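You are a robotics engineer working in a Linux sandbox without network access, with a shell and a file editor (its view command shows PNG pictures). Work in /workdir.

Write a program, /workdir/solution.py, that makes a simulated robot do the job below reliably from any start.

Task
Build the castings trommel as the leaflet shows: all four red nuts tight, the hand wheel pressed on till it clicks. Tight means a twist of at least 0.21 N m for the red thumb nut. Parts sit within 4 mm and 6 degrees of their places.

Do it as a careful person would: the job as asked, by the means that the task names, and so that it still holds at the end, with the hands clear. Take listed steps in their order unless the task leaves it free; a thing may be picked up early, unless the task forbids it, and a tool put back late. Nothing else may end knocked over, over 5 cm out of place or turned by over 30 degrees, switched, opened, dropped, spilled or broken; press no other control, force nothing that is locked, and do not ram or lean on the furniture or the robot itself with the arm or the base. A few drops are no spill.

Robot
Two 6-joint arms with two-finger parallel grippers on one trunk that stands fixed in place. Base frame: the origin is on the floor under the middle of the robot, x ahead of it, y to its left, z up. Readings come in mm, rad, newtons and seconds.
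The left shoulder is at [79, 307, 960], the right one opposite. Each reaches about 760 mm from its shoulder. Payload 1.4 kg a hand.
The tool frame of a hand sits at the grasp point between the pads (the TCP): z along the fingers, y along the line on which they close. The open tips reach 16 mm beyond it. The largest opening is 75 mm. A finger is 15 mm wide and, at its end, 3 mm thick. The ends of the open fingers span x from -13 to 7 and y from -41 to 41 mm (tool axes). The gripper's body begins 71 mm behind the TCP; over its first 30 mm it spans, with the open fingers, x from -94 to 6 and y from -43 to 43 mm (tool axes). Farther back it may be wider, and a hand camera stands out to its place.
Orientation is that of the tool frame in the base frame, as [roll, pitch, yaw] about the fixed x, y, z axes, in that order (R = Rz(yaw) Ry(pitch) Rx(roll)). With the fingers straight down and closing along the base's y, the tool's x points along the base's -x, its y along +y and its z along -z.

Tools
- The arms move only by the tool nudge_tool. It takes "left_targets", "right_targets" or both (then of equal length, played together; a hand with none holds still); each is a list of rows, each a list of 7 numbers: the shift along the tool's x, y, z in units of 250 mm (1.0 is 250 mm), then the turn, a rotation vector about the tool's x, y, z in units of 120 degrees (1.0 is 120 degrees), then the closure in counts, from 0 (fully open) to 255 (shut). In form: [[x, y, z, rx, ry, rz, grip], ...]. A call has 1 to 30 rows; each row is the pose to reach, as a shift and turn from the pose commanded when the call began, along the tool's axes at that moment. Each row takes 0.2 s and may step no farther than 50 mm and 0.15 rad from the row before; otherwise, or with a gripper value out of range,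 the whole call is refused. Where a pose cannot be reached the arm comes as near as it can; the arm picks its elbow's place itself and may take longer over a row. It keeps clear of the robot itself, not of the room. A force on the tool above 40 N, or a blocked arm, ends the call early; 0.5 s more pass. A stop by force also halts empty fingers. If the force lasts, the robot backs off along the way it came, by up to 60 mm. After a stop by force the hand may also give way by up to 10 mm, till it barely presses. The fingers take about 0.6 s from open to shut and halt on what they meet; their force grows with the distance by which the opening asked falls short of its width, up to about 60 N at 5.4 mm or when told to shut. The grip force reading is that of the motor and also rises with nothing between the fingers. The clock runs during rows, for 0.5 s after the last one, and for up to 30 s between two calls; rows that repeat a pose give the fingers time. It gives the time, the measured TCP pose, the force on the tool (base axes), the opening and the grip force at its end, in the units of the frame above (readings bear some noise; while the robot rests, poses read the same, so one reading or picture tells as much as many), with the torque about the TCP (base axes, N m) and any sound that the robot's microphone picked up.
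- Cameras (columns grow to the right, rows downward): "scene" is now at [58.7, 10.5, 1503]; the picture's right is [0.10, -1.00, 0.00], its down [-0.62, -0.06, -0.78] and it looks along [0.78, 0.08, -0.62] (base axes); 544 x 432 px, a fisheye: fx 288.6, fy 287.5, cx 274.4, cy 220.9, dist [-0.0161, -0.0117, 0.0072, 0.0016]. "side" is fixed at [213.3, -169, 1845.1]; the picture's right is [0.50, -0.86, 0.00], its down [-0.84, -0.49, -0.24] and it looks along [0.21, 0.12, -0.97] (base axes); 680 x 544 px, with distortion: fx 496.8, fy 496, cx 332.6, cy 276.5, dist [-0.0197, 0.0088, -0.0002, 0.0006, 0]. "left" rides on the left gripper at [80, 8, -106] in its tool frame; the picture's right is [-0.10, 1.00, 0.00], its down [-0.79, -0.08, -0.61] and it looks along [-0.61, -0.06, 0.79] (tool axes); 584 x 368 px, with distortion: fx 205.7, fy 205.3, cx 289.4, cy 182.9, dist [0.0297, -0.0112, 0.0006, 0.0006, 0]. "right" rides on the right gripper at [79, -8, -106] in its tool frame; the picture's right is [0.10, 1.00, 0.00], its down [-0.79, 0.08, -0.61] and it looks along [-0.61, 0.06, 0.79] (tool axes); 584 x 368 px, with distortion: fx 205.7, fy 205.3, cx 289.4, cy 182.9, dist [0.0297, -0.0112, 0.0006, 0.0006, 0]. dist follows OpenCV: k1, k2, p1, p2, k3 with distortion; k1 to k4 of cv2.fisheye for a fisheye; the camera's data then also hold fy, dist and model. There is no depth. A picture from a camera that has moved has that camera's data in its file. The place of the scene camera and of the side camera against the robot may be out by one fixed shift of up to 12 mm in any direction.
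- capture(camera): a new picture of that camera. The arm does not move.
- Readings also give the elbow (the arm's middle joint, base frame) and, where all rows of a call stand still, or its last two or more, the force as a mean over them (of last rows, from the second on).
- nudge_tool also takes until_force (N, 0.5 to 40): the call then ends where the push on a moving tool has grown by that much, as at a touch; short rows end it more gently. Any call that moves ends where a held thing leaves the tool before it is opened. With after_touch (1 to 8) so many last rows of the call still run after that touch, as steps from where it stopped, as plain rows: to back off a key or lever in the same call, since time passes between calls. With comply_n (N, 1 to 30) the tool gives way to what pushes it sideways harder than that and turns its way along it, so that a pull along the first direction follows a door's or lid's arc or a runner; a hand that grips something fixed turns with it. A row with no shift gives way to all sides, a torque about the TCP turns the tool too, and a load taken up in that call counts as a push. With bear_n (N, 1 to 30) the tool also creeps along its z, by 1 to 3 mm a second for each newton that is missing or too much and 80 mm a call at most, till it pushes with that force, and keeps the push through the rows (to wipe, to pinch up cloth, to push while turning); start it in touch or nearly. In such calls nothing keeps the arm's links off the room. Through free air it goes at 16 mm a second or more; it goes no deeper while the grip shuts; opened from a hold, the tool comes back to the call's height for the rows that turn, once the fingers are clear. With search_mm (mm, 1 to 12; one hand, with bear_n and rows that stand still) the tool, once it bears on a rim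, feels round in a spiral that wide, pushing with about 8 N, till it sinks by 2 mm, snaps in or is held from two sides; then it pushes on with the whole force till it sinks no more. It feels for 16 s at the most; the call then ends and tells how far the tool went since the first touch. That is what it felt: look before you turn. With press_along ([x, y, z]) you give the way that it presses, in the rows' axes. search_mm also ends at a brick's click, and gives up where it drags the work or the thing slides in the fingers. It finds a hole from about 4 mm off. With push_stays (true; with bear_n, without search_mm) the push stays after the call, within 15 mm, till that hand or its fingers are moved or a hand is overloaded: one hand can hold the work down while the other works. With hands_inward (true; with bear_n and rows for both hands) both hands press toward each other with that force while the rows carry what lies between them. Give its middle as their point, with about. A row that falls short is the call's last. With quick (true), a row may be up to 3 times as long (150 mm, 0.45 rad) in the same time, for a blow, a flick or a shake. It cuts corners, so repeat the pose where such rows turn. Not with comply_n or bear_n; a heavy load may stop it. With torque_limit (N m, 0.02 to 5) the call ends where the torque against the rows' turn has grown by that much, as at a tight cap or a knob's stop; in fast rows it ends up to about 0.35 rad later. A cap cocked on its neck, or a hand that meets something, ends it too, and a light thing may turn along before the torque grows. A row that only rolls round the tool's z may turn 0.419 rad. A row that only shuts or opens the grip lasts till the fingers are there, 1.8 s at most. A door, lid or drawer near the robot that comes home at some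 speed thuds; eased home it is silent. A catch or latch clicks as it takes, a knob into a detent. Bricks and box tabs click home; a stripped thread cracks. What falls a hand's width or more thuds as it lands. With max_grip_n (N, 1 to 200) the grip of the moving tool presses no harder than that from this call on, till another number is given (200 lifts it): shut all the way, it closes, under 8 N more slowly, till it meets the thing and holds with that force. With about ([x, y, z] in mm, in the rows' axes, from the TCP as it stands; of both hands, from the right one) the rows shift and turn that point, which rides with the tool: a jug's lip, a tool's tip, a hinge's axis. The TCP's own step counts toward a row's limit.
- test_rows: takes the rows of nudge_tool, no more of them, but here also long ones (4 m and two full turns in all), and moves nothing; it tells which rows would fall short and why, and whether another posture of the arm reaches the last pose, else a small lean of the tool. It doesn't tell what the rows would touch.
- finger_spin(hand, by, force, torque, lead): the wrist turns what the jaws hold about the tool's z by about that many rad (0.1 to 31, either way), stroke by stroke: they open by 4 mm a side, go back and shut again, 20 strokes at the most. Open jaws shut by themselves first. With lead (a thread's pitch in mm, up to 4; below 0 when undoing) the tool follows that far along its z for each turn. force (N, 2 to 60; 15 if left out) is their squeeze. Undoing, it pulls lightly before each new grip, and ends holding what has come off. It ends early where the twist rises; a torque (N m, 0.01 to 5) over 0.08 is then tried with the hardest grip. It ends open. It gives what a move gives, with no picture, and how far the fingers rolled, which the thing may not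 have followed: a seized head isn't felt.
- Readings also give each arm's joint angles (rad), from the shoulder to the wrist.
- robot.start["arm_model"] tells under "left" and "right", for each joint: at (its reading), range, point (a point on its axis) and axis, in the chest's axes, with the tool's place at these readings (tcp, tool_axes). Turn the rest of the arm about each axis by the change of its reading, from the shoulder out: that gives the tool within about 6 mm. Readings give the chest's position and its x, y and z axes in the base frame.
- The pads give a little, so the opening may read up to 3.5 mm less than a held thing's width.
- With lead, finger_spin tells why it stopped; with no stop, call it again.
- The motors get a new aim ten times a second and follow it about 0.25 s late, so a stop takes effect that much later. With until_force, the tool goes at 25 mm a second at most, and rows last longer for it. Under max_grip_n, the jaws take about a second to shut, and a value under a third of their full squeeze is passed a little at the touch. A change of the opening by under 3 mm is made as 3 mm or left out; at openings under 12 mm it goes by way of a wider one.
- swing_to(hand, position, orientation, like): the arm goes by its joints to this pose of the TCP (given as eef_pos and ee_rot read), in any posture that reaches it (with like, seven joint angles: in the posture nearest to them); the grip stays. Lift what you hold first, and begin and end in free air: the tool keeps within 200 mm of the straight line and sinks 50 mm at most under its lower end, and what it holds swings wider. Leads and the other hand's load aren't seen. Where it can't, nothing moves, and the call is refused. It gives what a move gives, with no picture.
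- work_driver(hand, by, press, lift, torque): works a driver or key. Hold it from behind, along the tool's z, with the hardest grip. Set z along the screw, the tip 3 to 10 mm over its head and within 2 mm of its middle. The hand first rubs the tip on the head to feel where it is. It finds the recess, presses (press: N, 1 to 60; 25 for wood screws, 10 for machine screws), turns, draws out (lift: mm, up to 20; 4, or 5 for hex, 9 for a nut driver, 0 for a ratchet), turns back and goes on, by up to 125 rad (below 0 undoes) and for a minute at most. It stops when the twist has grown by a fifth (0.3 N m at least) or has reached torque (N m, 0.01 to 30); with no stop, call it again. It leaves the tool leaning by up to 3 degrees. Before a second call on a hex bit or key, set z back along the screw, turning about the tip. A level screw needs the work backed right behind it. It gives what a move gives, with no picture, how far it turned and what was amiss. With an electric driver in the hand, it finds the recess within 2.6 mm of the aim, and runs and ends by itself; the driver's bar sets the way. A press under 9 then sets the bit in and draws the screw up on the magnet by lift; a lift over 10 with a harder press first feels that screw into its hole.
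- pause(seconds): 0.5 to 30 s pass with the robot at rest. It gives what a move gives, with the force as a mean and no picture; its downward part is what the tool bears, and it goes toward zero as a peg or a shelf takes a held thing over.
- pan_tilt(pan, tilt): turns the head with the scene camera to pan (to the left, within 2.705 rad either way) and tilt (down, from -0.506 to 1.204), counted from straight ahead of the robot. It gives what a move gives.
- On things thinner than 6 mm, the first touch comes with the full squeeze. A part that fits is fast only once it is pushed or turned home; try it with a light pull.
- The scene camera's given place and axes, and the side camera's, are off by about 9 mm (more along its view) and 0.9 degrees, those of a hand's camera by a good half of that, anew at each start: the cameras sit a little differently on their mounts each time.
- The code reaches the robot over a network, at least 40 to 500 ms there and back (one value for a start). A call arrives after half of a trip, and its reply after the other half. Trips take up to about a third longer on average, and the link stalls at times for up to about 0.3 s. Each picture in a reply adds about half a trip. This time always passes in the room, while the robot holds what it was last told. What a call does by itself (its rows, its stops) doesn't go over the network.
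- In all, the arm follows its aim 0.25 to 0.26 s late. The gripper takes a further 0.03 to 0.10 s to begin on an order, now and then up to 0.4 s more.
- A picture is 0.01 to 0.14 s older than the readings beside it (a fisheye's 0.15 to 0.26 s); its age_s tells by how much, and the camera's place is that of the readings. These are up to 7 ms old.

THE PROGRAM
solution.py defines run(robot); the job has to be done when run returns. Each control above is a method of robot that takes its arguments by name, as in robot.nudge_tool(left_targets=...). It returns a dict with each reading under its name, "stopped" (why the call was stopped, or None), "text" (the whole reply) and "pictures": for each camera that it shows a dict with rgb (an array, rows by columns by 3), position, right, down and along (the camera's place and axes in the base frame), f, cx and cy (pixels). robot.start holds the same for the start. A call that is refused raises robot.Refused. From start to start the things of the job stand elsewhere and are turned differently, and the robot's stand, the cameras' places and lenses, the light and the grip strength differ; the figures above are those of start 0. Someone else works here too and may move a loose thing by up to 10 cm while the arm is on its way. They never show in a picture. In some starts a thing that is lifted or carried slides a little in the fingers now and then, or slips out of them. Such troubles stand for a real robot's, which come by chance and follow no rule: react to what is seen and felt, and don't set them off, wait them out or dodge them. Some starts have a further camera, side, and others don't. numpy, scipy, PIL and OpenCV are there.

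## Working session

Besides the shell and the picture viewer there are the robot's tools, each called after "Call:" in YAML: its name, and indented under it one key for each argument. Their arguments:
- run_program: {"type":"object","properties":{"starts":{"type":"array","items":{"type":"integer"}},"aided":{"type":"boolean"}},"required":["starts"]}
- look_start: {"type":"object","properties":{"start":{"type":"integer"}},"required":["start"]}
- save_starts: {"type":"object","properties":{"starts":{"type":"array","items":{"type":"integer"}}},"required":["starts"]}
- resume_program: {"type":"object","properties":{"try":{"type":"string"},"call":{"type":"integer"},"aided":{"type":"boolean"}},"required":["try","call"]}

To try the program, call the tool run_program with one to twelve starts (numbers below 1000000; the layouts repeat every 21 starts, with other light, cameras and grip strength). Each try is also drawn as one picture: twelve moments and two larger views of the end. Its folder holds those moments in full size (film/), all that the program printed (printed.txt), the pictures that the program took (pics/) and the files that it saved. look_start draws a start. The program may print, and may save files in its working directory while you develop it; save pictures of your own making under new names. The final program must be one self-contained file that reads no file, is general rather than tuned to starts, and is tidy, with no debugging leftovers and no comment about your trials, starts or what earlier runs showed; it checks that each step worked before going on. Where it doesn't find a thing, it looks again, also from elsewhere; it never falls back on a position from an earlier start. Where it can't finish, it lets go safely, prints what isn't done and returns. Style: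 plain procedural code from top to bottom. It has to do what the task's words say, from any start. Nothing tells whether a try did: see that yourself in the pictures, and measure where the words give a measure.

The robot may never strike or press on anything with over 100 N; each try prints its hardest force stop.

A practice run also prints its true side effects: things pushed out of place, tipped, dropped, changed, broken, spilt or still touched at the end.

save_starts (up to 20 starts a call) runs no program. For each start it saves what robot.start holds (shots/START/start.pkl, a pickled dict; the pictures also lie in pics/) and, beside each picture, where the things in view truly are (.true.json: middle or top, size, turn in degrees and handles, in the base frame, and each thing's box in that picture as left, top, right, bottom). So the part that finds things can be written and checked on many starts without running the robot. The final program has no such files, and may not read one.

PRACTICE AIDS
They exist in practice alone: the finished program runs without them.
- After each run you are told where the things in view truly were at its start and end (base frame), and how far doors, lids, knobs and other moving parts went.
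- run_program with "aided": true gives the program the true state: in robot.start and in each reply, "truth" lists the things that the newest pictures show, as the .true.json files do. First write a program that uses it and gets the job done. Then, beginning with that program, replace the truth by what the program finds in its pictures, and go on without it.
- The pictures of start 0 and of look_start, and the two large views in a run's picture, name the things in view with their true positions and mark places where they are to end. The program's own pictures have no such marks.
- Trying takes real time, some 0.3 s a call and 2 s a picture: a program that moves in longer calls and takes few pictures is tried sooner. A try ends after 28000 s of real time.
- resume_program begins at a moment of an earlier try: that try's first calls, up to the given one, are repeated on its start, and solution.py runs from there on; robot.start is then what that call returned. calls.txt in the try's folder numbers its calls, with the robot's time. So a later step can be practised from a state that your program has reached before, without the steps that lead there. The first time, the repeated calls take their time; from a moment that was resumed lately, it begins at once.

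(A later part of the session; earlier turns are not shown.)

```bash
cd /workdir && ls && wc -l src/*.py dev/*.py
```

```text
__pycache__
build.sh
common.py
dev
dev.py
dims.json
kin.py
lg.sh
load.py
old
pics
pm.py
runs
shots
snap.py
solution.py
src
start0
tmp
   204 src/a_geom.py
   103 src/b_parts.py
   172 src/c_see.py
    43 src/d_arm.py
   179 src/e_know.py
   242 src/f_find.py
   218 src/g_move.py
   153 src/h_plan.py
    95 src/i_look.py
   260 src/j_act.py
     9 src/k_job.py
    65 dev/harness.py
    33 dev/x1.py
    82 dev/x2.py
    61 dev/x3.py
  1919 total
```

```bash
cd /workdir && cat src/a_geom.py src/b_parts.py
```

```text
"""Builds the castings trommel in the order of its leaflet.

Every part has a small solid model.  The models are matched to the edges in the pictures, which gives the
places of the parts and the errors of the arms.  Lengths are in mm, poses are 4 x 4 matrices.
"""
import cv2
import numpy as np
from numpy.linalg import inv
from scipy.linalg import block_diag
from scipy.spatial import ConvexHull
from scipy.spatial.transform import Rotation

PI = np.pi
DEG = PI / 180
X, Y, Z = np.eye(3)


# ---------------------------------------------------------------- poses

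def rotv(v):
    return cv2.Rodrigues(np.asarray(v, float).reshape(3, 1))[0]


def logr(R):
    return Rotation.from_matrix(R[:3, :3]).as_rotvec()


def pose(R=np.eye(3), p=(0, 0, 0)):
    T = np.eye(4)
    T[:3, :3], T[:3, 3] = R[:3, :3], p
    return T


def at(x=0.0, y=0.0, z=0.0):
    T = np.zeros(np.broadcast(x, y, z).shape + (4, 4)) + np.eye(4)
    T[..., 0, 3], T[..., 1, 3], T[..., 2, 3] = x, y, z
    return T


def turn(i, j, a):
    T = np.zeros(np.shape(a) + (4, 4)) + np.eye(4)
    T[..., i, i] = T[..., j, j] = np.cos(a)
    T[..., j, i] = np.sin(a)
    T[..., i, j] = -T[..., j, i]
    return T


def rx(a):
    return turn(1, 2, a)


def ry(a):
    return turn(2, 0, a)


def rz(a):
    return turn(0, 1, a)


def apply(T, points):
    moved = np.asarray(points) @ np.swapaxes(T[..., :3, :3], -1, -2)
    return moved + (T[..., :3, 3] if np.ndim(points) == 1 else T[..., None, :3, 3])


def norm(v):
    return np.linalg.norm(v, axis=-1)


def unit(v):
    v = np.asarray(v, float)
    return v / (norm(v)[..., None] + 1e-12)


def angle(a, b):
    return np.arccos(np.clip(unit(a) @ unit(b), -1, 1))


def wrap(a, period=2 * PI):
    return (a + period / 2) % period - period / 2


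def yaw_of(T):
    return np.arctan2(T[1, 0], T[0, 0])


def twist(d, centre):
    """The motion that shifts by d[:3] and turns by d[3:] about the centre."""
    R = rotv(d[3:])
    return pose(R, centre - R @ centre + d[:3])


def twist_of(M, centre):
    return np.r_[apply(M, centre) - centre, logr(M)]


def recentre(old, new):
    """The matrix that takes a small twist about one point to the same twist about another."""
    A = np.eye(6)
    A[:3, 3:] = np.cross(np.eye(3), np.asarray(old) - new)
    return A


def between(A, B, s):
    return twist(s * twist_of(B @ inv(A), A[:3, 3]), A[:3, 3]) @ A


def spread(*sigmas):
    """A covariance from three lengths and three angles in degrees."""
    return np.diag((np.array(sigmas, float) * [1, 1, 1, DEG, DEG, DEG]) ** 2)


def turned(C, T):
    A = np.kron(np.eye(2), T[:3, :3])
    return A @ C @ A.T


# ---------------------------------------------------------------- solids

def loft(low, high):
    """The convex solid between two polygons: its face planes and its edges with their two face normals."""
    low, high = np.array(low, float), np.array(high, float)
    middle = (low.mean(0) + high.mean(0)) / 2
    low2, high2 = np.roll(low, -1, 0), np.roll(high, -1, 0)
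    normals = unit(np.r_[np.cross(high2 - low, high - low2), [np.cross(low, low2).sum(0), np.cross(high, high2).sum(0)]])
    anchors = np.r_[low, [low[0], high[0]]]
    normals *= np.sign(((anchors - middle) * normals).sum(1))[:, None]
    sides = normals[:-2]
    edges = np.r_[np.stack([low, low2, sides, 0 * sides + normals[-2]], 1),
                  np.stack([high, high2, sides, 0 * sides + normals[-1]], 1),
                  np.stack([low, high, sides, np.roll(sides, 1, 0)], 1)]
    return np.c_[normals, (normals * anchors).sum(1)], edges


def prism(outline, z0, z1, T=np.eye(4), top=None):
    top = outline if top is None else top
    return loft(apply(T, [(x, y, z0) for x, y in outline]), apply(T, [(x, y, z1) for x, y in top]))


def box(x0, x1, y0, y1, z0, z1, T=np.eye(4)):
    return prism([(x0, y0), (x1, y0), (x1, y1), (x0, y1)], z0, z1, T)


def circle(r, n):
    return [(r * np.cos(a), r * np.sin(a)) for a in np.arange(n) * 2 * PI / n]


def rod(r, z0, z1, T=np.eye(4)):
    return prism(circle(r, 16 if r < 7 else 28 if r < 35 else 64), z0, z1, T)


def inside(shape, points):
    within = np.maximum.reduceat(points @ shape['planes'][:, :3].T - shape['planes'][:, 3], shape['first'], 1) < 0
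    return (within[:, 0::2] & ~within[:, 1::2]).any(1)


def make_shape(pieces, step=2.5):
    """A shape from pieces (paint, solid) or (paint, solid, hollow), with points along its edges."""
    nothing = (np.array([[0, 0, 1, -1e4], [0, 0, -1, -1e4]]), np.zeros((0, 4, 3)))
    solids = [s for piece in pieces for s in (piece[1], piece[2] if len(piece) > 2 else nothing)]
    shape = dict(planes=np.concatenate([s[0] for s in solids]), paint=np.array([PAINTS[p[0]] for p in pieces]),
                 first=np.cumsum([0] + [len(s[0]) for s in solids[:-1]]))
    edges = np.concatenate([s[1] for s in solids])
    sharp = (edges[:, 2] * edges[:, 3]).sum(1) < 0.68
    keep = sharp | np.concatenate([np.full(len(s[1]), k % 2 == 0) for k, s in enumerate(solids)])
    edges, sharp = edges[keep], sharp[keep]
    counts = np.ceil(norm(edges[:, 1] - edges[:, 0]) / step - 0.03).astype(int).clip(1)
    index = np.repeat(np.arange(len(edges)), counts)
    share = np.concatenate([(np.arange(n) + 0.5) / n for n in counts])[:, None]
    a, b, n1, n2 = edges[index].transpose(1, 0, 2)
    points, along = a + share * (b - a), unit(b - a)
    filled = sum(inside(shape, points + 0.4 * (np.cos(t) * n1 + np.sin(t) * np.cross(along, n1))).astype(int)
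                 for t in (np.arange(12) + 0.5) * PI / 6)
    real = np.where(sharp[index], filled % 6 != 0, filled <= 6)
    shape.update(points=points[real], along=along[real], n1=n1[real], n2=n2[real], sharp=sharp[index][real])
    shape['corners'] = edges[ConvexHull(edges[:, 0]).vertices, 0]
    shape['centre'], shape['half'] = (points.min(0) + points.max(0)) / 2, np.ptp(points, axis=0) / 2
    shape['walls'] = np.concatenate([np.r_[solid[:, 3], hollow[:, 3] + 100 * ((rims[:, 0] @ hollow[:, :3].T).max(0) < hollow[:, 3])]
                                     for (solid, rims), (hollow, _) in zip(solids[0::2], solids[1::2])])
    shape['radius'] = norm(points - shape['centre']).max() + step
    return shape


def cast(things, origin, rays):
    """For each ray the distance to the first thing that it meets, that thing's number and its paint."""
    depth, owner, paint = np.full(len(rays), 1e5), np.full(len(rays), -1), np.zeros((len(rays), 3))
    for k, thing in enumerate(things):
        shape, T = thing['shape'], thing['T']
        to = apply(T, shape['centre']) - origin
        near = np.flatnonzero(to @ to - np.maximum(rays @ to, 0) ** 2 < shape['radius'] ** 2)
        if not len(near):
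            continue
        normals = shape['planes'][:, :3]
        slope = (rays[near] @ T[:3, :3] @ normals.T + 1e-12).astype(np.float32)
        t = (shape['planes'][:, 3] - normals @ apply(inv(T), origin)).astype(np.float32) / slope
        enter = np.maximum.reduceat(np.where(slope < 0, t, -1e6), shape['first'], 1)
        leave = np.minimum.reduceat(np.where(slope > 0, t, 1e6), shape['first'], 1)
        hit = enter[:, 0::2]
        hit = np.where((enter[:, 1::2] < hit + 0.01) & (hit < leave[:, 1::2]), leave[:, 1::2] + 0.01, hit)
        hit = np.where((hit < leave[:, 0::2]) & (hit > 0), hit, 1e6)
        first = hit.min(1) < depth[near]
        near = near[first]
        depth[near], owner[near], paint[near] = hit.min(1)[first], k, shape['paint'][hit.argmin(1)[first]]
    return depth, owner, paint



# ---------------------------------------------------------------- the parts

PAINTS = dict(grey=(-0.1, 0.01, 0), steel=(-0.3, -0.05, 0.05), white=(0.1, 0.02, 0.02), black=(-1.3, 0.05, 0.02),
              wood=(0.07, 0.14, 0.22), beech=(-0.14, 0.29, 0.4), yellow=(-0.25, 0.18, 0.85), orange=(-0.25, 0.52, 0.47),
              brass=(-0.3, 0.25, 0.6), red=(-0.35, 0.65, 0.14), green=(-0.55, -0.32, 0.15), blue=(-0.5, -0.43, -0.46))
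TABLE, BOARD = 740.0, 9.0
STUDS, RODS, SOCKET = [(-85, 0), (85, 0)], [(-45, 76.2), (45, 76.2)], (-128.8, 0)
CRADLES = [(x, y) for x in (114, 52) for y in (12.4, 78.4)]
POST_PEGS = [(-119, -1.5), (-69, -1.5)]
PEGS = [(x, y, 3.2, 21) for x in (-119, -59) for y in (-73, -138)] + [(x, y, 3.4, 34) for x, y in POST_PEGS] + [(31, 42, 5, 19)]


def rounded(a, b, r):
    return [(sx * (a - r + r * np.cos(t)), sy * (b - r + r * np.sin(t)))
            for sx, sy in ((1, 1), (-1, 1), (-1, -1), (1, -1)) for t in (np.arange(4) * PI / 6)[::sx * sy]]


def lobed(r, n):
    return [(r * np.cos(a + b), r * np.sin(a + b)) for a in (np.arange(n) + 0.5) * 2 * PI / n for b in (-0.75 / n, 0.75 / n)]


def forks(paint, T, z0, floor, top):
    """The two slotted cheeks that bear a roller."""
    pieces = []
    for x0, x1 in ((10.6, 15), (-15, -10.6)):
        pieces.append((paint, box(x0, x1, -11, 11, z0, floor, T)))
        pieces += [(paint, prism([(4 * s, floor), (11 * s, floor), (11 * s, top), (6.5 * s, top), (4 * s, top - 4)], x0, x1,
                                 T @ rz(PI / 2) @ rx(PI / 2))) for s in (1, -1)]
    return pieces


def socket(paint, T):
    return paint, box(-14.5, 14.5, -14.5, 14.5, -0.2, 24.1, T), box(-10.1, 10.1, -10.1, 10.1, -0.2, 24.15, T)


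def bed_pieces():
    pieces = [('green', box(-152, 152, -91.7, 91.7, 3.6, 13.8)), socket('green', at(*SOCKET, 14))]
    pieces += [('black', box(-1, 1, -1, 1, 0, 3.6, at(x, y))) for x in (130, -130) for y in (70, -70)]
    pieces += [('green', box(x - 1.2, x + 1.2, -59.6, 59.6, 13.8, 19)) for x in (-102.4, -67.8, 0, 67.8, 102.4, 150)]
    pieces += [('green', box(x0, x1, y - 1.2, y + 1.2, 13.8, 19)) for y in (58.4, -58.4) for x0, x1 in ((-66.6, 66.6), (103.6, 148.8))]
    return pieces + [('steel', rod(3.3, 13.8, 42.4, at(*p))) for p in STUDS] + [('steel', rod(3.8, 13.8, 140, at(*p))) for p in RODS]


def pan_pieces(paint, half):
    return [(paint, prism(rounded(half, 55, 5), 0, 32), prism(rounded(half - 1.8, 53.2, 3.2), 2, 32.05))]


def drum_pieces():
    return ([('blue', rod(56, z, z + 10), rod(43, z - 0.05, z + 10.05)) for z in (0, 85, 170)]
            + [('blue', rod(12, 170, 192)), ('steel', rod(6, 192, 204)), ('grey', rod(46, 10, 170), rod(45, 9.95, 170.05))])


def hopper_pieces():
    side = rx(PI / 2)
    return [('grey', prism([(-13, 0), (5, 0), (5, 77), (-13, 81.6)], -9, 9, side)),
            ('grey', prism([(-30, 86), (30, 70.5), (30, 94), (8, 130), (-30, 130)], -28, 28, side),
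             prism([(-28.2, 87.3), (30.05, 72.3), (30.05, 94.02), (8.03, 130.05), (-28.2, 130.05)], -26.2, 26.2, side))]


def finger_pieces(side, sections):
    cuts = [[(x0, side * y0, z), (x1, side * y0, z), (x1, side * y1, z), (x0, side * y1, z)] for z, x0, x1, y0, y1 in sections]
    return [('black', loft(a, b)) for a, b in zip(cuts, cuts[1:])]


SHAPES = dict(
    table=make_shape([('grey', box(0, 3000, -1500, 1500, -0.5, 0))], 8),
    leaflet=make_shape([('white', box(0, 1, -210, 210, 0, 303, ry(23 * DEG)))], 8),
    left_board=make_shape([('wood', box(-142, 142, -170, 170, 0, BOARD)), socket('wood', at(-61.5, -79, 5))]
                          + [piece for p in CRADLES for piece in forks('wood', at(*p), BOARD, 26, 36)], 4),
    right_board=make_shape([('wood', box(-142, 142, -170, 170, 0, BOARD))]
                           + [('wood', rod(r, BOARD, top, at(x, y))) for x, y, r, top in PEGS], 4),
    bed=make_shape(bed_pieces(), 3),
    stand=make_shape([('grey', box(-15, 15, -58, 58, 0, 12), rod(5.2, -0.05, 12.05))]
                     + forks('grey', at(0, 42), 12, 41.4, 53) + forks('grey', at(0, -42), 12, 41.4, 53), 2),
    roller=make_shape([('yellow', rod(14.9, -7.5, 7.5)), ('yellow', rod(18, 7.5, 9)), ('yellow', rod(18, -9, -7.5)),
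                       ('steel', rod(3.3, -16, 16))], 2),
    nut=make_shape([('brass', rod(9, 0, 6.2)), ('red', prism(lobed(15, 6), 6.2, 14.6)),
                    ('red', prism(lobed(15, 6), 14.6, 16, top=lobed(13.8, 6)), rod(4.3, 14, 16.05))], 2),
    post=make_shape([('white', rod(9, 0, 94), rod(4.45, -0.05, 94.05))]),
    black_pan=make_shape(pan_pieces('black', 30)),
    orange_pan=make_shape(pan_pieces('orange', 30)),
    white_pan=make_shape(pan_pieces('white', 20.5)),
    brush=make_shape([piece for s in (1, -1) for piece in (
        ('beech', box(0, 78 * s, -2, 20, 0, 16), rod(5.2, -0.05, 16.05, at(45 * s, 9))),
        ('black', box(10.6 * s, 74 * s, -19.3, -2, 0.3, 11.3)))]),
    drum=make_shape(drum_pieces(), 4),
    hopper=make_shape(hopper_pieces()),
    wheel=make_shape([('black', rod(12, 0, 14.4)), ('black', rod(27.2, 14.4, 23.2)),
                      ('black', prism(circle(27.2, 28), 23.2, 25.2, top=circle(25.4, 28)))]))

FINGER = [(13.7, -4.5, 7.4, -0.6, 2.3), (-10.4, -26, 7.9, 0.1, 6), (-22.9, -35.3, 8.1, 0.6, 10.2), (-35.4, -46.1, 8.3, 1.1, 15.6)]
FINGERS = [make_shape(finger_pieces(side, FINGER), 1.5) for side in (1, -1)]
FINGER_ROOTS = [make_shape(finger_pieces(side, [(-33, -48, 9, 0, 16), (-56, -80, 9, 0, 29)]), 500) for side in (1, -1)]
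PALM = make_shape([('black', box(-94, 8, -66, 66, -101, -55))], 500)

ON_SIDE = [rx(PI / 2), rx(-PI / 2), ry(PI / 2), ry(-PI / 2)]
OTHER_RESTS = dict(stand=[ry(PI / 2), rx(PI)], roller=[rx(PI / 2), rx(25 * DEG)], nut=[rx(PI), rx(PI / 2), rx(50 * DEG)],
                   post=[rx(PI / 2)], brush=[rx(PI), rx(-PI / 2)], drum=[rx(PI / 2)], wheel=[rx(PI), rx(43 * DEG)],
                   hopper=[rx(76 * DEG), rx(-76 * DEG), ry(70 * DEG), ry(-79 * DEG), rx(PI)] + ON_SIDE,
                   black_pan=[ry(PI / 2), rx(PI)], orange_pan=[ry(PI / 2), rx(PI)], white_pan=[ry(PI / 2), rx(PI)])
PERIODS = dict(stand=PI, roller=PI, nut=PI / 3, black_pan=PI, orange_pan=PI, white_pan=PI)
```

```bash
cd /workdir && cat src/c_see.py src/d_arm.py src/e_know.py
```

```text
# ---------------------------------------------------------------- matching models to a picture

def make_view(picture, name):
    rgb = picture['rgb'].astype(np.float32)
    U, _, Vt = np.linalg.svd(np.array([picture['right'], picture['down'], picture['along']]).T)
    given = pose(U @ Vt, picture['position'])
    return dict(name=name, rgb=cv2.GaussianBlur(rgb, (0, 0), 0.55), given=given, T=given, slopes={},
                focal=np.array([picture['f'], picture.get('fy', picture['f'])]), middle=np.array([picture['cx'], picture['cy']]),
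                dist=np.array(picture.get('dist', np.zeros(5)), float), fisheye=picture.get('model') == 'fisheye')


def pixels(view, points):
    q, k = (np.asarray(points) - view['T'][:3, 3]) @ view['T'][:3, :3], view['dist']
    if view['fisheye']:
        r = norm(q[..., :2]) + 1e-9
        t = np.arctan2(r, q[..., 2])
        xy = q[..., :2] * (t * (1 + t ** 2 * (k[0] + t ** 2 * (k[1] + t ** 2 * (k[2] + t ** 2 * k[3])))) / r)[..., None]
    else:
        a, b = np.moveaxis(q[..., :2] / np.maximum(q[..., 2:], 0.1), -1, 0)
        r2 = np.minimum(a * a + b * b, 3.5)
        s = 1 + r2 * (k[0] + r2 * (k[1] + r2 * k[4])) + np.clip(2 * k[2] * b + 2 * k[3] * a, -0.1, 0.1)
        xy = np.stack([a * s + k[3] * r2, b * s + k[2] * r2], -1)
    return xy * view['focal'] + view['middle']


def in_picture(view, uv, border=4):
    return ((uv > border) & (uv < np.array(view['rgb'].shape[1::-1]) - 1 - border)).all(-1)


def sample(image, uv):
    uv = uv.astype(np.float32)
    return cv2.remap(image, uv[..., 0], uv[..., 1], cv2.INTER_LINEAR, borderMode=cv2.BORDER_REPLICATE)


def tones(rgb):
    """Log brightness, log red over green and log green over blue: a colour cast only shifts these."""
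    return np.log(rgb + 10) @ np.array([[1 / 3, 1, 0], [1 / 3, -1, 1], [1 / 3, 0, -1]], np.float32)


def outline(view, thing, scene, most=400):
    """The thing's edge points that show in the view, their normals there and the step in colour due at each."""
    shape, T, eye = thing['shape'], thing['T'], view['T'][:3, 3]
    to_eye = apply(inv(T), eye) - shape['points']
    front1, front2 = (to_eye * shape['n1']).sum(1) > 0, (to_eye * shape['n2']).sum(1) > 0
    index = np.flatnonzero(shape['sharp'] | (front1 != front2))
    index = index[in_picture(view, pixels(view, apply(T, shape['points'][index])))]
    index = np.sort(np.random.default_rng(0).permutation(index)[:2 * most])
    points, along = apply(T, shape['points'][index]), shape['along'][index] @ T[:3, :3].T
    distance, rays = norm(points - eye), unit(points - eye)
    across = np.cross(rays, along)
    length = norm(across)
    shown = (cast(scene, eye, rays)[0] > distance - 0.8) & (length > 0.2)
    index, points, along, distance, rays, across = (a[shown] for a in (index, points, along, distance, rays, unit(across)))
    uv = pixels(view, points)
    tangent = pixels(view, points + 0.1 * along) - uv
    normal = unit(tangent)[:, ::-1] * [1, -1]
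    normal *= np.sign((normal * (pixels(view, points + 0.1 * across) - uv)).sum(1))[:, None]
    side = 1.3 * across / view['focal'][0]
    _, owner, paint = cast(scene, eye, np.r_[rays + side, rays - side])
    step = paint[:len(uv)] - paint[len(uv):]
    step[:, 0] = np.sign(step[:, 0]) * np.clip(np.abs(step[:, 0]) - 0.55, 0, 0.6) * (norm(step[:, 1:]) < 0.6)
    step[norm(step) < 0.17] = 0
    masked = np.array([bool(t.get('mask')) and t is not thing for t in scene] + [False])[owner].reshape(2, -1).any(0)
    if thing.get('rim'):
        masked |= ~step.any(1) | (shape['points'][index, 2] < thing['rim'])
    weight = np.clip(10 * norm(tangent), 0.1, 1) * np.where(step.any(1), 1, 0.6)
    found = dict(index=index, points=points, uv=uv, normal=normal, step=step, weight=weight)
    return {key: value[~masked] for key, value in found.items()}


def edge_worth(seen, step):
    """From 0 to 1, how well a step in tones that is seen matches the step that is due."""
    size = np.sqrt(seen[..., 0] ** 2 + 1.5 * (seen[..., 1] ** 2 + seen[..., 2] ** 2))
    due = (step * step).sum(-1)
    match = np.clip(2.2 * (seen * step).sum(-1) / (due + 1e-6), 0, 1)
    return size ** 2 / (size ** 2 + 0.07 ** 2) * np.where(due > 0, 0.15 + 0.85 * match, 0.8)


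def shifts(view, points, centre):
    """How each point moves in the picture with a small twist of its thing."""
    slope = np.stack([pixels(view, points + 0.05 * e) - pixels(view, points - 0.05 * e) for e in np.eye(3)], -1) * 10
    return np.concatenate([slope, np.cross((points - centre)[:, None], slope)], -1)


def coarse_worth(view, uv, normal, step, blur):
    if blur not in view['slopes']:
        image = cv2.GaussianBlur(tones(view['rgb']), (0, 0), blur)
        view['slopes'][blur] = [cv2.Sobel(image, -1, a, 1 - a) * (blur + 0.5) / 4 for a in (1, 0)]
    du, dv = (sample(image, uv) for image in view['slopes'][blur])
    normal = normal.astype(np.float32)
    return edge_worth(du * normal[..., :1] + dv * normal[..., 1:], 1.4 * step.astype(np.float32))


def guesses(view, edge, centre, C, count):
    """Likely twists within the covariance C, by trying many and narrowing in on the best few."""
    rng = np.random.default_rng(0)
    some = rng.choice(len(edge['uv']), min(len(edge['uv']), 160), replace=False, p=edge['weight'] / edge['weight'].sum())
    points, normal, step = edge['points'][some], edge['normal'][some], edge['step'][some]
    J, root = shifts(view, points, centre), np.linalg.cholesky(C + 1e-12 * np.eye(6))
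    moves = J.reshape(-1, 6) @ root / np.sqrt(len(some))
    gain, axes = np.linalg.eigh(moves.T @ moves)
    reach = np.sqrt(gain.sum())
    if reach < 2.0:
        return [np.zeros(6)]
    tries = rng.normal(size=(int(np.clip(120 * reach, 300, 2000)), 6)) * 1.2
    for blur in (4.0, 2.5, 1.5, 1.0)[0 if reach > 14 else 1 if reach > 6 else 2:]:
        d = tries @ root.T
        moved = (points - centre) @ Rotation.from_rotvec(d[:, 3:]).as_matrix().transpose(0, 2, 1) + (centre + d[:, :3])[:, None]
        score = coarse_worth(view, pixels(view, moved), normal, step, blur).mean(1) - 0.003 * (tries ** 2).sum(1)
        best = []
        for _ in range(count + 3):
            best.append(tries[score.argmax()])
            score[((tries - best[-1]) @ axes) ** 2 @ gain < (1.5 * blur) ** 2] -= 1
        around = rng.normal(size=(70, 1, 6)) / np.sqrt(2 + gain / (0.5 * blur) ** 2) @ axes.T
        tries = np.r_[best, (around + best).reshape(-1, 6)]
    return list(np.array(best[:count]) @ root.T)


def edge_offsets(view, edge, reach):
    """Along each normal: the places of the picture's edges, and their worth."""
    s = np.arange(-reach - 1, reach + 1.1, 0.5)
    line = edge['uv'][:, None] + s[:, None] * edge['normal'][:, None]
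    beside = edge['normal'][:, None, ::-1] * [1, -1]
    rgb = sum(sample(view['rgb'], line + k * beside) for k in (-1, 0, 1)) / 3
    tone, plain = tones(rgb), (rgb / 16) ** 1.6
    worth = edge_worth(tone[:, 6:] - tone[:, :-6], edge['step'][:, None])
    size = norm(plain[:, 3:-1] - plain[:, 1:-3])
    before, here, after = size[:, :-2], size[:, 1:-1], size[:, 2:]
    peak = (here >= before) & (here > after)
    return s[3:-3] + np.clip(0.25 * (after - before) / (2 * here - before - after + 1e-6), -0.3, 0.3), worth * peak


def settle(view, group, scene, centre, C, d, most):
    """Moves the group from the twist d onto the nearest edges."""
    prior = np.linalg.inv(C + 1e-12 * np.eye(6))
    rest = [t for t in scene if not any(t is g for g in group)]
    for widths in ((2.2, 1.7, 1.3, 1.0), (1.1, 0.8, 0.6, 0.6, 0.6)):
        M = twist(d, centre)
        moved = [dict(t, T=M @ t['T']) for t in group]
        edge = joined([outline(view, t, rest + moved, most) for t in moved])
        if len(edge['uv']) < 8:
            return dict(d=d, centre=centre, info=np.zeros((6, 6)), pull=np.zeros(6), score=0.0, count=0.0, edge=None)
        J = (shifts(view, edge['points'], centre + d[:3]) * edge['normal'][..., None]).sum(1)
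        places, worth = edge_offsets(view, edge, 3 * widths[0] // 1 + 1)
        d0 = d
        for width in widths:
            miss = places - (J @ (d - d0))[:, None]
            w = worth * np.exp(-0.5 * (miss / width) ** 2)
            total = w.sum(1)
            miss = (w * miss).sum(1) / (total + 1e-9)
            weight = edge['weight'] * total / (total + 0.25) * np.minimum(1, 120 / edge['weight'].sum()) / max(width, 0.8) ** 2
            info = J.T @ (J * weight[:, None])
            pull = J.T @ (weight * miss) + info @ d
            d = np.linalg.solve(info + prior, pull)
    edge.update(miss=miss, fit=w.max(1), used=weight, J=J)
    return dict(d=d, centre=centre, info=info, pull=pull, edge=edge, count=edge['weight'].sum(),
                score=edge['fit'] @ edge['weight'] / (edge['weight'].sum() + 3))


def joined(edges):
    return dict({key: np.concatenate([e[key] for e in edges]) for key in edges[0]},
                member=np.concatenate([np.full(len(e['uv']), k) for k, e in enumerate(edges)]))


def match(view, group, scene, centre, C, count=3, most=400):
    """The twist about the centre, within the covariance C, that lays a rigid group of things best on the picture."""
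    edge = joined([outline(view, t, scene, most) for t in group])
    starts = guesses(view, edge, centre, C, count) if len(edge['uv']) >= 8 else [np.zeros(6)]
    fits = [settle(view, group, scene, centre, C, d, most) for d in starts]
    return max(fits, key=lambda f: f['score'] - 0.002 * f['d'] @ np.linalg.solve(C + 1e-12 * np.eye(6), f['d']))



# ---------------------------------------------------------------- the arms' kinematics

LOWEST = np.array([-2.58, -1.536, 0.035, -1.536, -1.536, -2.059])
HIGHEST = np.array([2.58, 2.059, 3.054, 1.536, 1.536, 2.059])
UPPER_ARM, FOREARM, ELBOW_BEND, WRIST = 264.0, np.hypot(60, 245), np.arctan2(60, 245), 74.0
TCP = np.array([44.1, 0, 166.3])


def links(hand, q):
    """The frames of the six joints and of the tool, as the robot reckons them."""
    q = np.moveaxis(np.asarray(q, float), -1, 0)
    frames = [at(*hand['shoulder']) @ rz(q[0])]
    for step in (at(20) @ ry(q[1]), at(z=UPPER_ARM) @ ry(q[2]), at(-60, 0, 245) @ ry(q[3]), at(z=WRIST) @ rx(q[4]), rz(q[5]),
                 at(*TCP)):
        frames.append(frames[-1] @ step)
    return frames


def plain_pose(hand, q):
    return links(hand, q)[-1]


def plain_joints(hand, T):
    """The joint angles for a tool pose. Beyond the arm's reach the elbow's angle comes out below its range."""
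    x, y, z = np.moveaxis(apply(T, -TCP) - hand['shoulder'], -1, 0)
    swing = np.arctan2(y, x)
    M = rz(-swing) @ T
    pitch = (np.arctan2(M[..., 0, 2], M[..., 2, 2]) + 1) % (2 * PI) - 1
    out, up = np.hypot(x, y) - 20 - WRIST * np.sin(pitch), z - WRIST * np.cos(pitch)
    c = (out ** 2 + up ** 2 - UPPER_ARM ** 2 - FOREARM ** 2) / (2 * UPPER_ARM * FOREARM)
    bend = np.arccos(np.clip(c, -1, 1))
    lean = np.arctan2(out, up) - np.arctan2(FOREARM * np.sin(bend), UPPER_ARM + FOREARM * np.cos(bend))
    elbow = np.where(c > 1, 1 - c, bend + ELBOW_BEND)
    return np.stack([swing, lean, elbow, pitch - lean - elbow, -np.arcsin(np.clip(M[..., 1, 2], -1, 1)),
                     np.arctan2(M[..., 1, 0], M[..., 1, 1])], -1)


def jacobian(hand, q):
    frames = links(hand, q)
    axes = np.array([T[:3, k] for T, k in zip(frames, (2, 1, 1, 1, 0, 2))])
    return np.c_[np.cross(axes, frames[-1][:3, 3] - [T[:3, 3] for T in frames[:6]]), axes].T


# ---------------------------------------------------------------- what is known: one Kalman filter over arms, cameras and things

WORLD = dict(P=np.zeros((0, 0)), blocks=[], things=[], hands=[], views=[])
SLACK = spread(0.7, 0.7, 0.7, 0.2, 0.2, 0.2)
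ARM_ERRORS = block_diag(spread(8, 8, 6, 0.7, 0.7, 0.7), np.diag((np.array([0.6, 0.6, 0.6, 2.5, 1.8, 1.8, 0.3, 0.3, 0.7, 0.6]) * DEG) ** 2),
                        spread(1, 1, 1, 0.2, 0.2, 0.2), SLACK)
LANDMARKS = ('bed', 'left_board', 'right_board')


def enrol(block, C):
    block['slot'] = len(WORLD['P']) + np.arange(len(C))
    WORLD['P'] = block_diag(WORLD['P'], C)
    WORLD['blocks'].append(block)
    return block


def things_of(*kinds):
    return [thing for kind in kinds for thing in WORLD['things'] if thing['kind'] == kind]


def the(kind):
    return things_of(kind)[0]


def centre_of(thing):
    return apply(thing['T'], thing['shape']['centre'])


def joint_errors(q):
    """How the joints' true angles differ from their readings: six offsets, and four sags under the arm's weight."""
    _, lean, elbow, bend, tip, _ = np.moveaxis(q, -1, 0)
    hand, forearm = np.sin(lean + elbow + bend) * np.cos(tip), np.sin(lean + elbow - ELBOW_BEND)
    M = np.zeros(np.shape(q) + (10,)) + np.eye(6, 10)
    M[..., 1, 6], M[..., 2, 7] = 0.85 * np.sin(lean) + 0.5 * forearm + 0.2 * hand, forearm + 0.4 * hand
    M[..., 3, 8], M[..., 4, 9] = hand, np.cos(lean + elbow + bend) * np.sin(tip)
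    return M


def frame_errors(hand):
    e = hand['errors']
    return twist(e[:6], hand['shoulder']), twist(e[16:22] + e[22:], np.zeros(3))


def true_pose(hand, q):
    base, tool = frame_errors(hand)
    return base @ plain_pose(hand, q + joint_errors(q) @ hand['errors'][6:16]) @ tool


def joints_for(hand, T):
    """The joint readings at which the tool truly has this pose."""
    base, tool = frame_errors(hand)
    q = plain_joints(hand, inv(base) @ T @ inv(tool))
    return q - joint_errors(q - hand['errors'][6:12]) @ hand['errors'][6:16]


def refresh():
    for block in WORLD['blocks']:
        if 'errors' in block:
            block['T'] = true_pose(block, block['q'])
            block['parts'] = [dict(shape=shape, T=block['T'] @ at(0, side * block['width'] / 2), on=block, mask=True, rim=-33)
                              for side, shape in zip((1, -1, 1, -1, 0), FINGERS + FINGER_ROOTS + [PALM])]
        else:
            block['T'] = block['on']['T'] @ block['local'] if block['on'] else block['local']


def sway(block, centre):
    """How a block's pose, as a twist about the centre, depends on all the errors."""
    H, p, axes = np.zeros((6, len(WORLD['P']))), block['T'][:3, 3], np.kron(np.eye(2), block['T'][:3, :3])
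    if 'errors' in block:
        joints = jacobian(block, block['q']) @ joint_errors(block['q'])
        H[:, block['slot']] = recentre(p, centre) @ np.c_[recentre(block['shoulder'], p), joints, axes, axes]
        return H
    if 'slot' in block:
        H[:, block['slot']] = recentre(centre_of(block), centre) @ axes
    return H + sway(block['on'], centre) if block['on'] else H


def doubt(thing, other):
    H = sway(thing, centre_of(thing)) - sway(other, centre_of(thing))
    return H @ WORLD['P'] @ H.T


def learn(H, info, pull, floor=np.zeros((6, 6))):
    """Takes in a measure of H times the errors, given as its information matrix and that times the measure."""
    PH = WORLD['P'] @ H.T
    gain = PH @ inv(np.eye(len(H)) + info @ (H @ PH + floor))
    P = WORLD['P'] - gain @ info @ PH.T
    WORLD['P'] = (P + P.T) / 2
    for block in WORLD['blocks']:
        change = gain[block['slot']] @ pull
        if 'errors' in block:
            block['errors'] = block['errors'] + change
        else:
            block['local'] = block['local'] @ twist(change, block['shape']['centre'])
    refresh()


def restate(block, H, C):
    """From now on the block's errors are H times the errors so far, and more of covariance C."""
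    P, slot = WORLD['P'], block['slot']
    rows = H @ P
    P[slot], P[:, slot] = rows, rows.T
    P[np.ix_(slot, slot)] = rows @ H.T + C


def suppose(thing, T, C, beside, on=None, kept=np.eye(6)):
    """Takes the thing to be at T, within C (in the base's axes) of its place beside a block, and to ride on a hand or the bed."""
    centre = apply(T, thing['shape']['centre'])
    H, back = sway(beside, centre) - (sway(on, centre) if on else 0), np.kron(np.eye(2), T[:3, :3].T)
    restate(thing, back @ kept @ H, back @ C @ back.T)
    thing.update(local=inv(on['T']) @ T if on else T, on=on, hand=on if on and 'errors' in on else None, found=True)
    refresh()


def loosen(thing, C):
    suppose(thing, thing['T'], C, thing, thing['on'])


def note_readings(reply):
    for hand in WORLD['hands']:
        name, s = hand['name'], -hand['side']
        j = reply[name + '_joint angles']
        q = np.array([s * j[0], j[1], j[3], j[4], s * (j[5] - PI / 2), s * j[6]])
        read, T = pose(Rotation.from_euler('xyz', reply[name + '_ee_rot']).as_matrix(), reply[name + '_eef_pos']), plain_pose(hand, q)
        J = jacobian(hand, q)
        q = q + J.T @ np.linalg.solve(J @ J.T + np.diag([400, 400, 400, 1.5, 1.5, 1.5]) ** 2, twist_of(read @ inv(T), T[:3, 3]))
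        kept = np.r_[np.ones(22), np.full(6, np.exp(-0.02 - norm(q - hand['q']) / 0.7))]
        H = np.zeros((28, len(WORLD['P'])))
        H[:, hand['slot']] = np.diag(kept)
        restate(hand, H, ARM_ERRORS * (1 - kept ** 2))
        hand.update(q=q, errors=hand['errors'] * kept, width=reply[name + '_width'], torque=np.array(reply[name + '_ft_torque']))
    refresh()


def add_camera(name, local, C, hand=None):
    return enrol(dict(name=name, local=local, T=local, on=hand, hand=hand, shape=dict(centre=np.zeros(3))), C)


def add_hands(start):
    for name, side, mount in (('left', 1, (-0.4966, -0.5472, 1.601)), ('right', -1, (-0.534, -0.484, 1.4153))):
        hand = enrol(dict(name=name, side=side, shoulder=np.array([60, 300 * side, 960.0]), q=np.zeros(6), errors=np.zeros(28),
                          opening=75.0, holds=None), ARM_ERRORS)
        hand['camera'] = add_camera(name, pose(rotv(mount), (79.5, 7.8 * side, -106.4)), spread(4, 4, 4.5, 0.35, 0.35, 0.35), hand)
        WORLD['hands'].append(hand)
    note_readings(start)


def add_thing(kind):
    thing = enrol(dict(kind=kind, shape=SHAPES[kind], local=np.eye(4), T=np.eye(4), on=None, hand=None, found=False, place=None), np.eye(6))
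    WORLD['things'].append(thing)
    return thing


def known():
    return [thing for thing in WORLD['things'] if thing['found']]


def scene_of(camera):
    return known() + [part for hand in WORLD['hands'] for part in hand['parts'] if camera['hand']]


def measure(view, group, least=0.4, loose=np.zeros((6, 6)), rough=1.0):
    """Matches a rigid group of things to the view and, if they fit well enough, learns from it. Returns the fit."""
    camera, centre = view['camera'], centre_of(group[0])
    view['T'] = camera['T']
    H = sway(group[0], centre) - sway(camera, centre)
    sight, size = centre - camera['T'][:3, 3], group[0]['shape']['radius']
    blur = rough * (0.15 + 0.2 * norm(sight) / view['focal'][0])
    floor = block_diag(np.eye(3) + np.outer(sight, sight) * (0.6 / size) ** 2, np.eye(3) / size ** 2) * blur ** 2
    fit = match(view, group, scene_of(camera), centre, 1.5 * H @ WORLD['P'] @ H.T + floor + loose, most=max(400 // len(group), 120))
    fit['good'] = fit['score'] > least
    if fit['good']:
        if loose.any():
            loosen(group[0], loose)
        learn(H, fit['info'], fit['pull'], floor)
        view['T'] = camera['T']
    return fit
```

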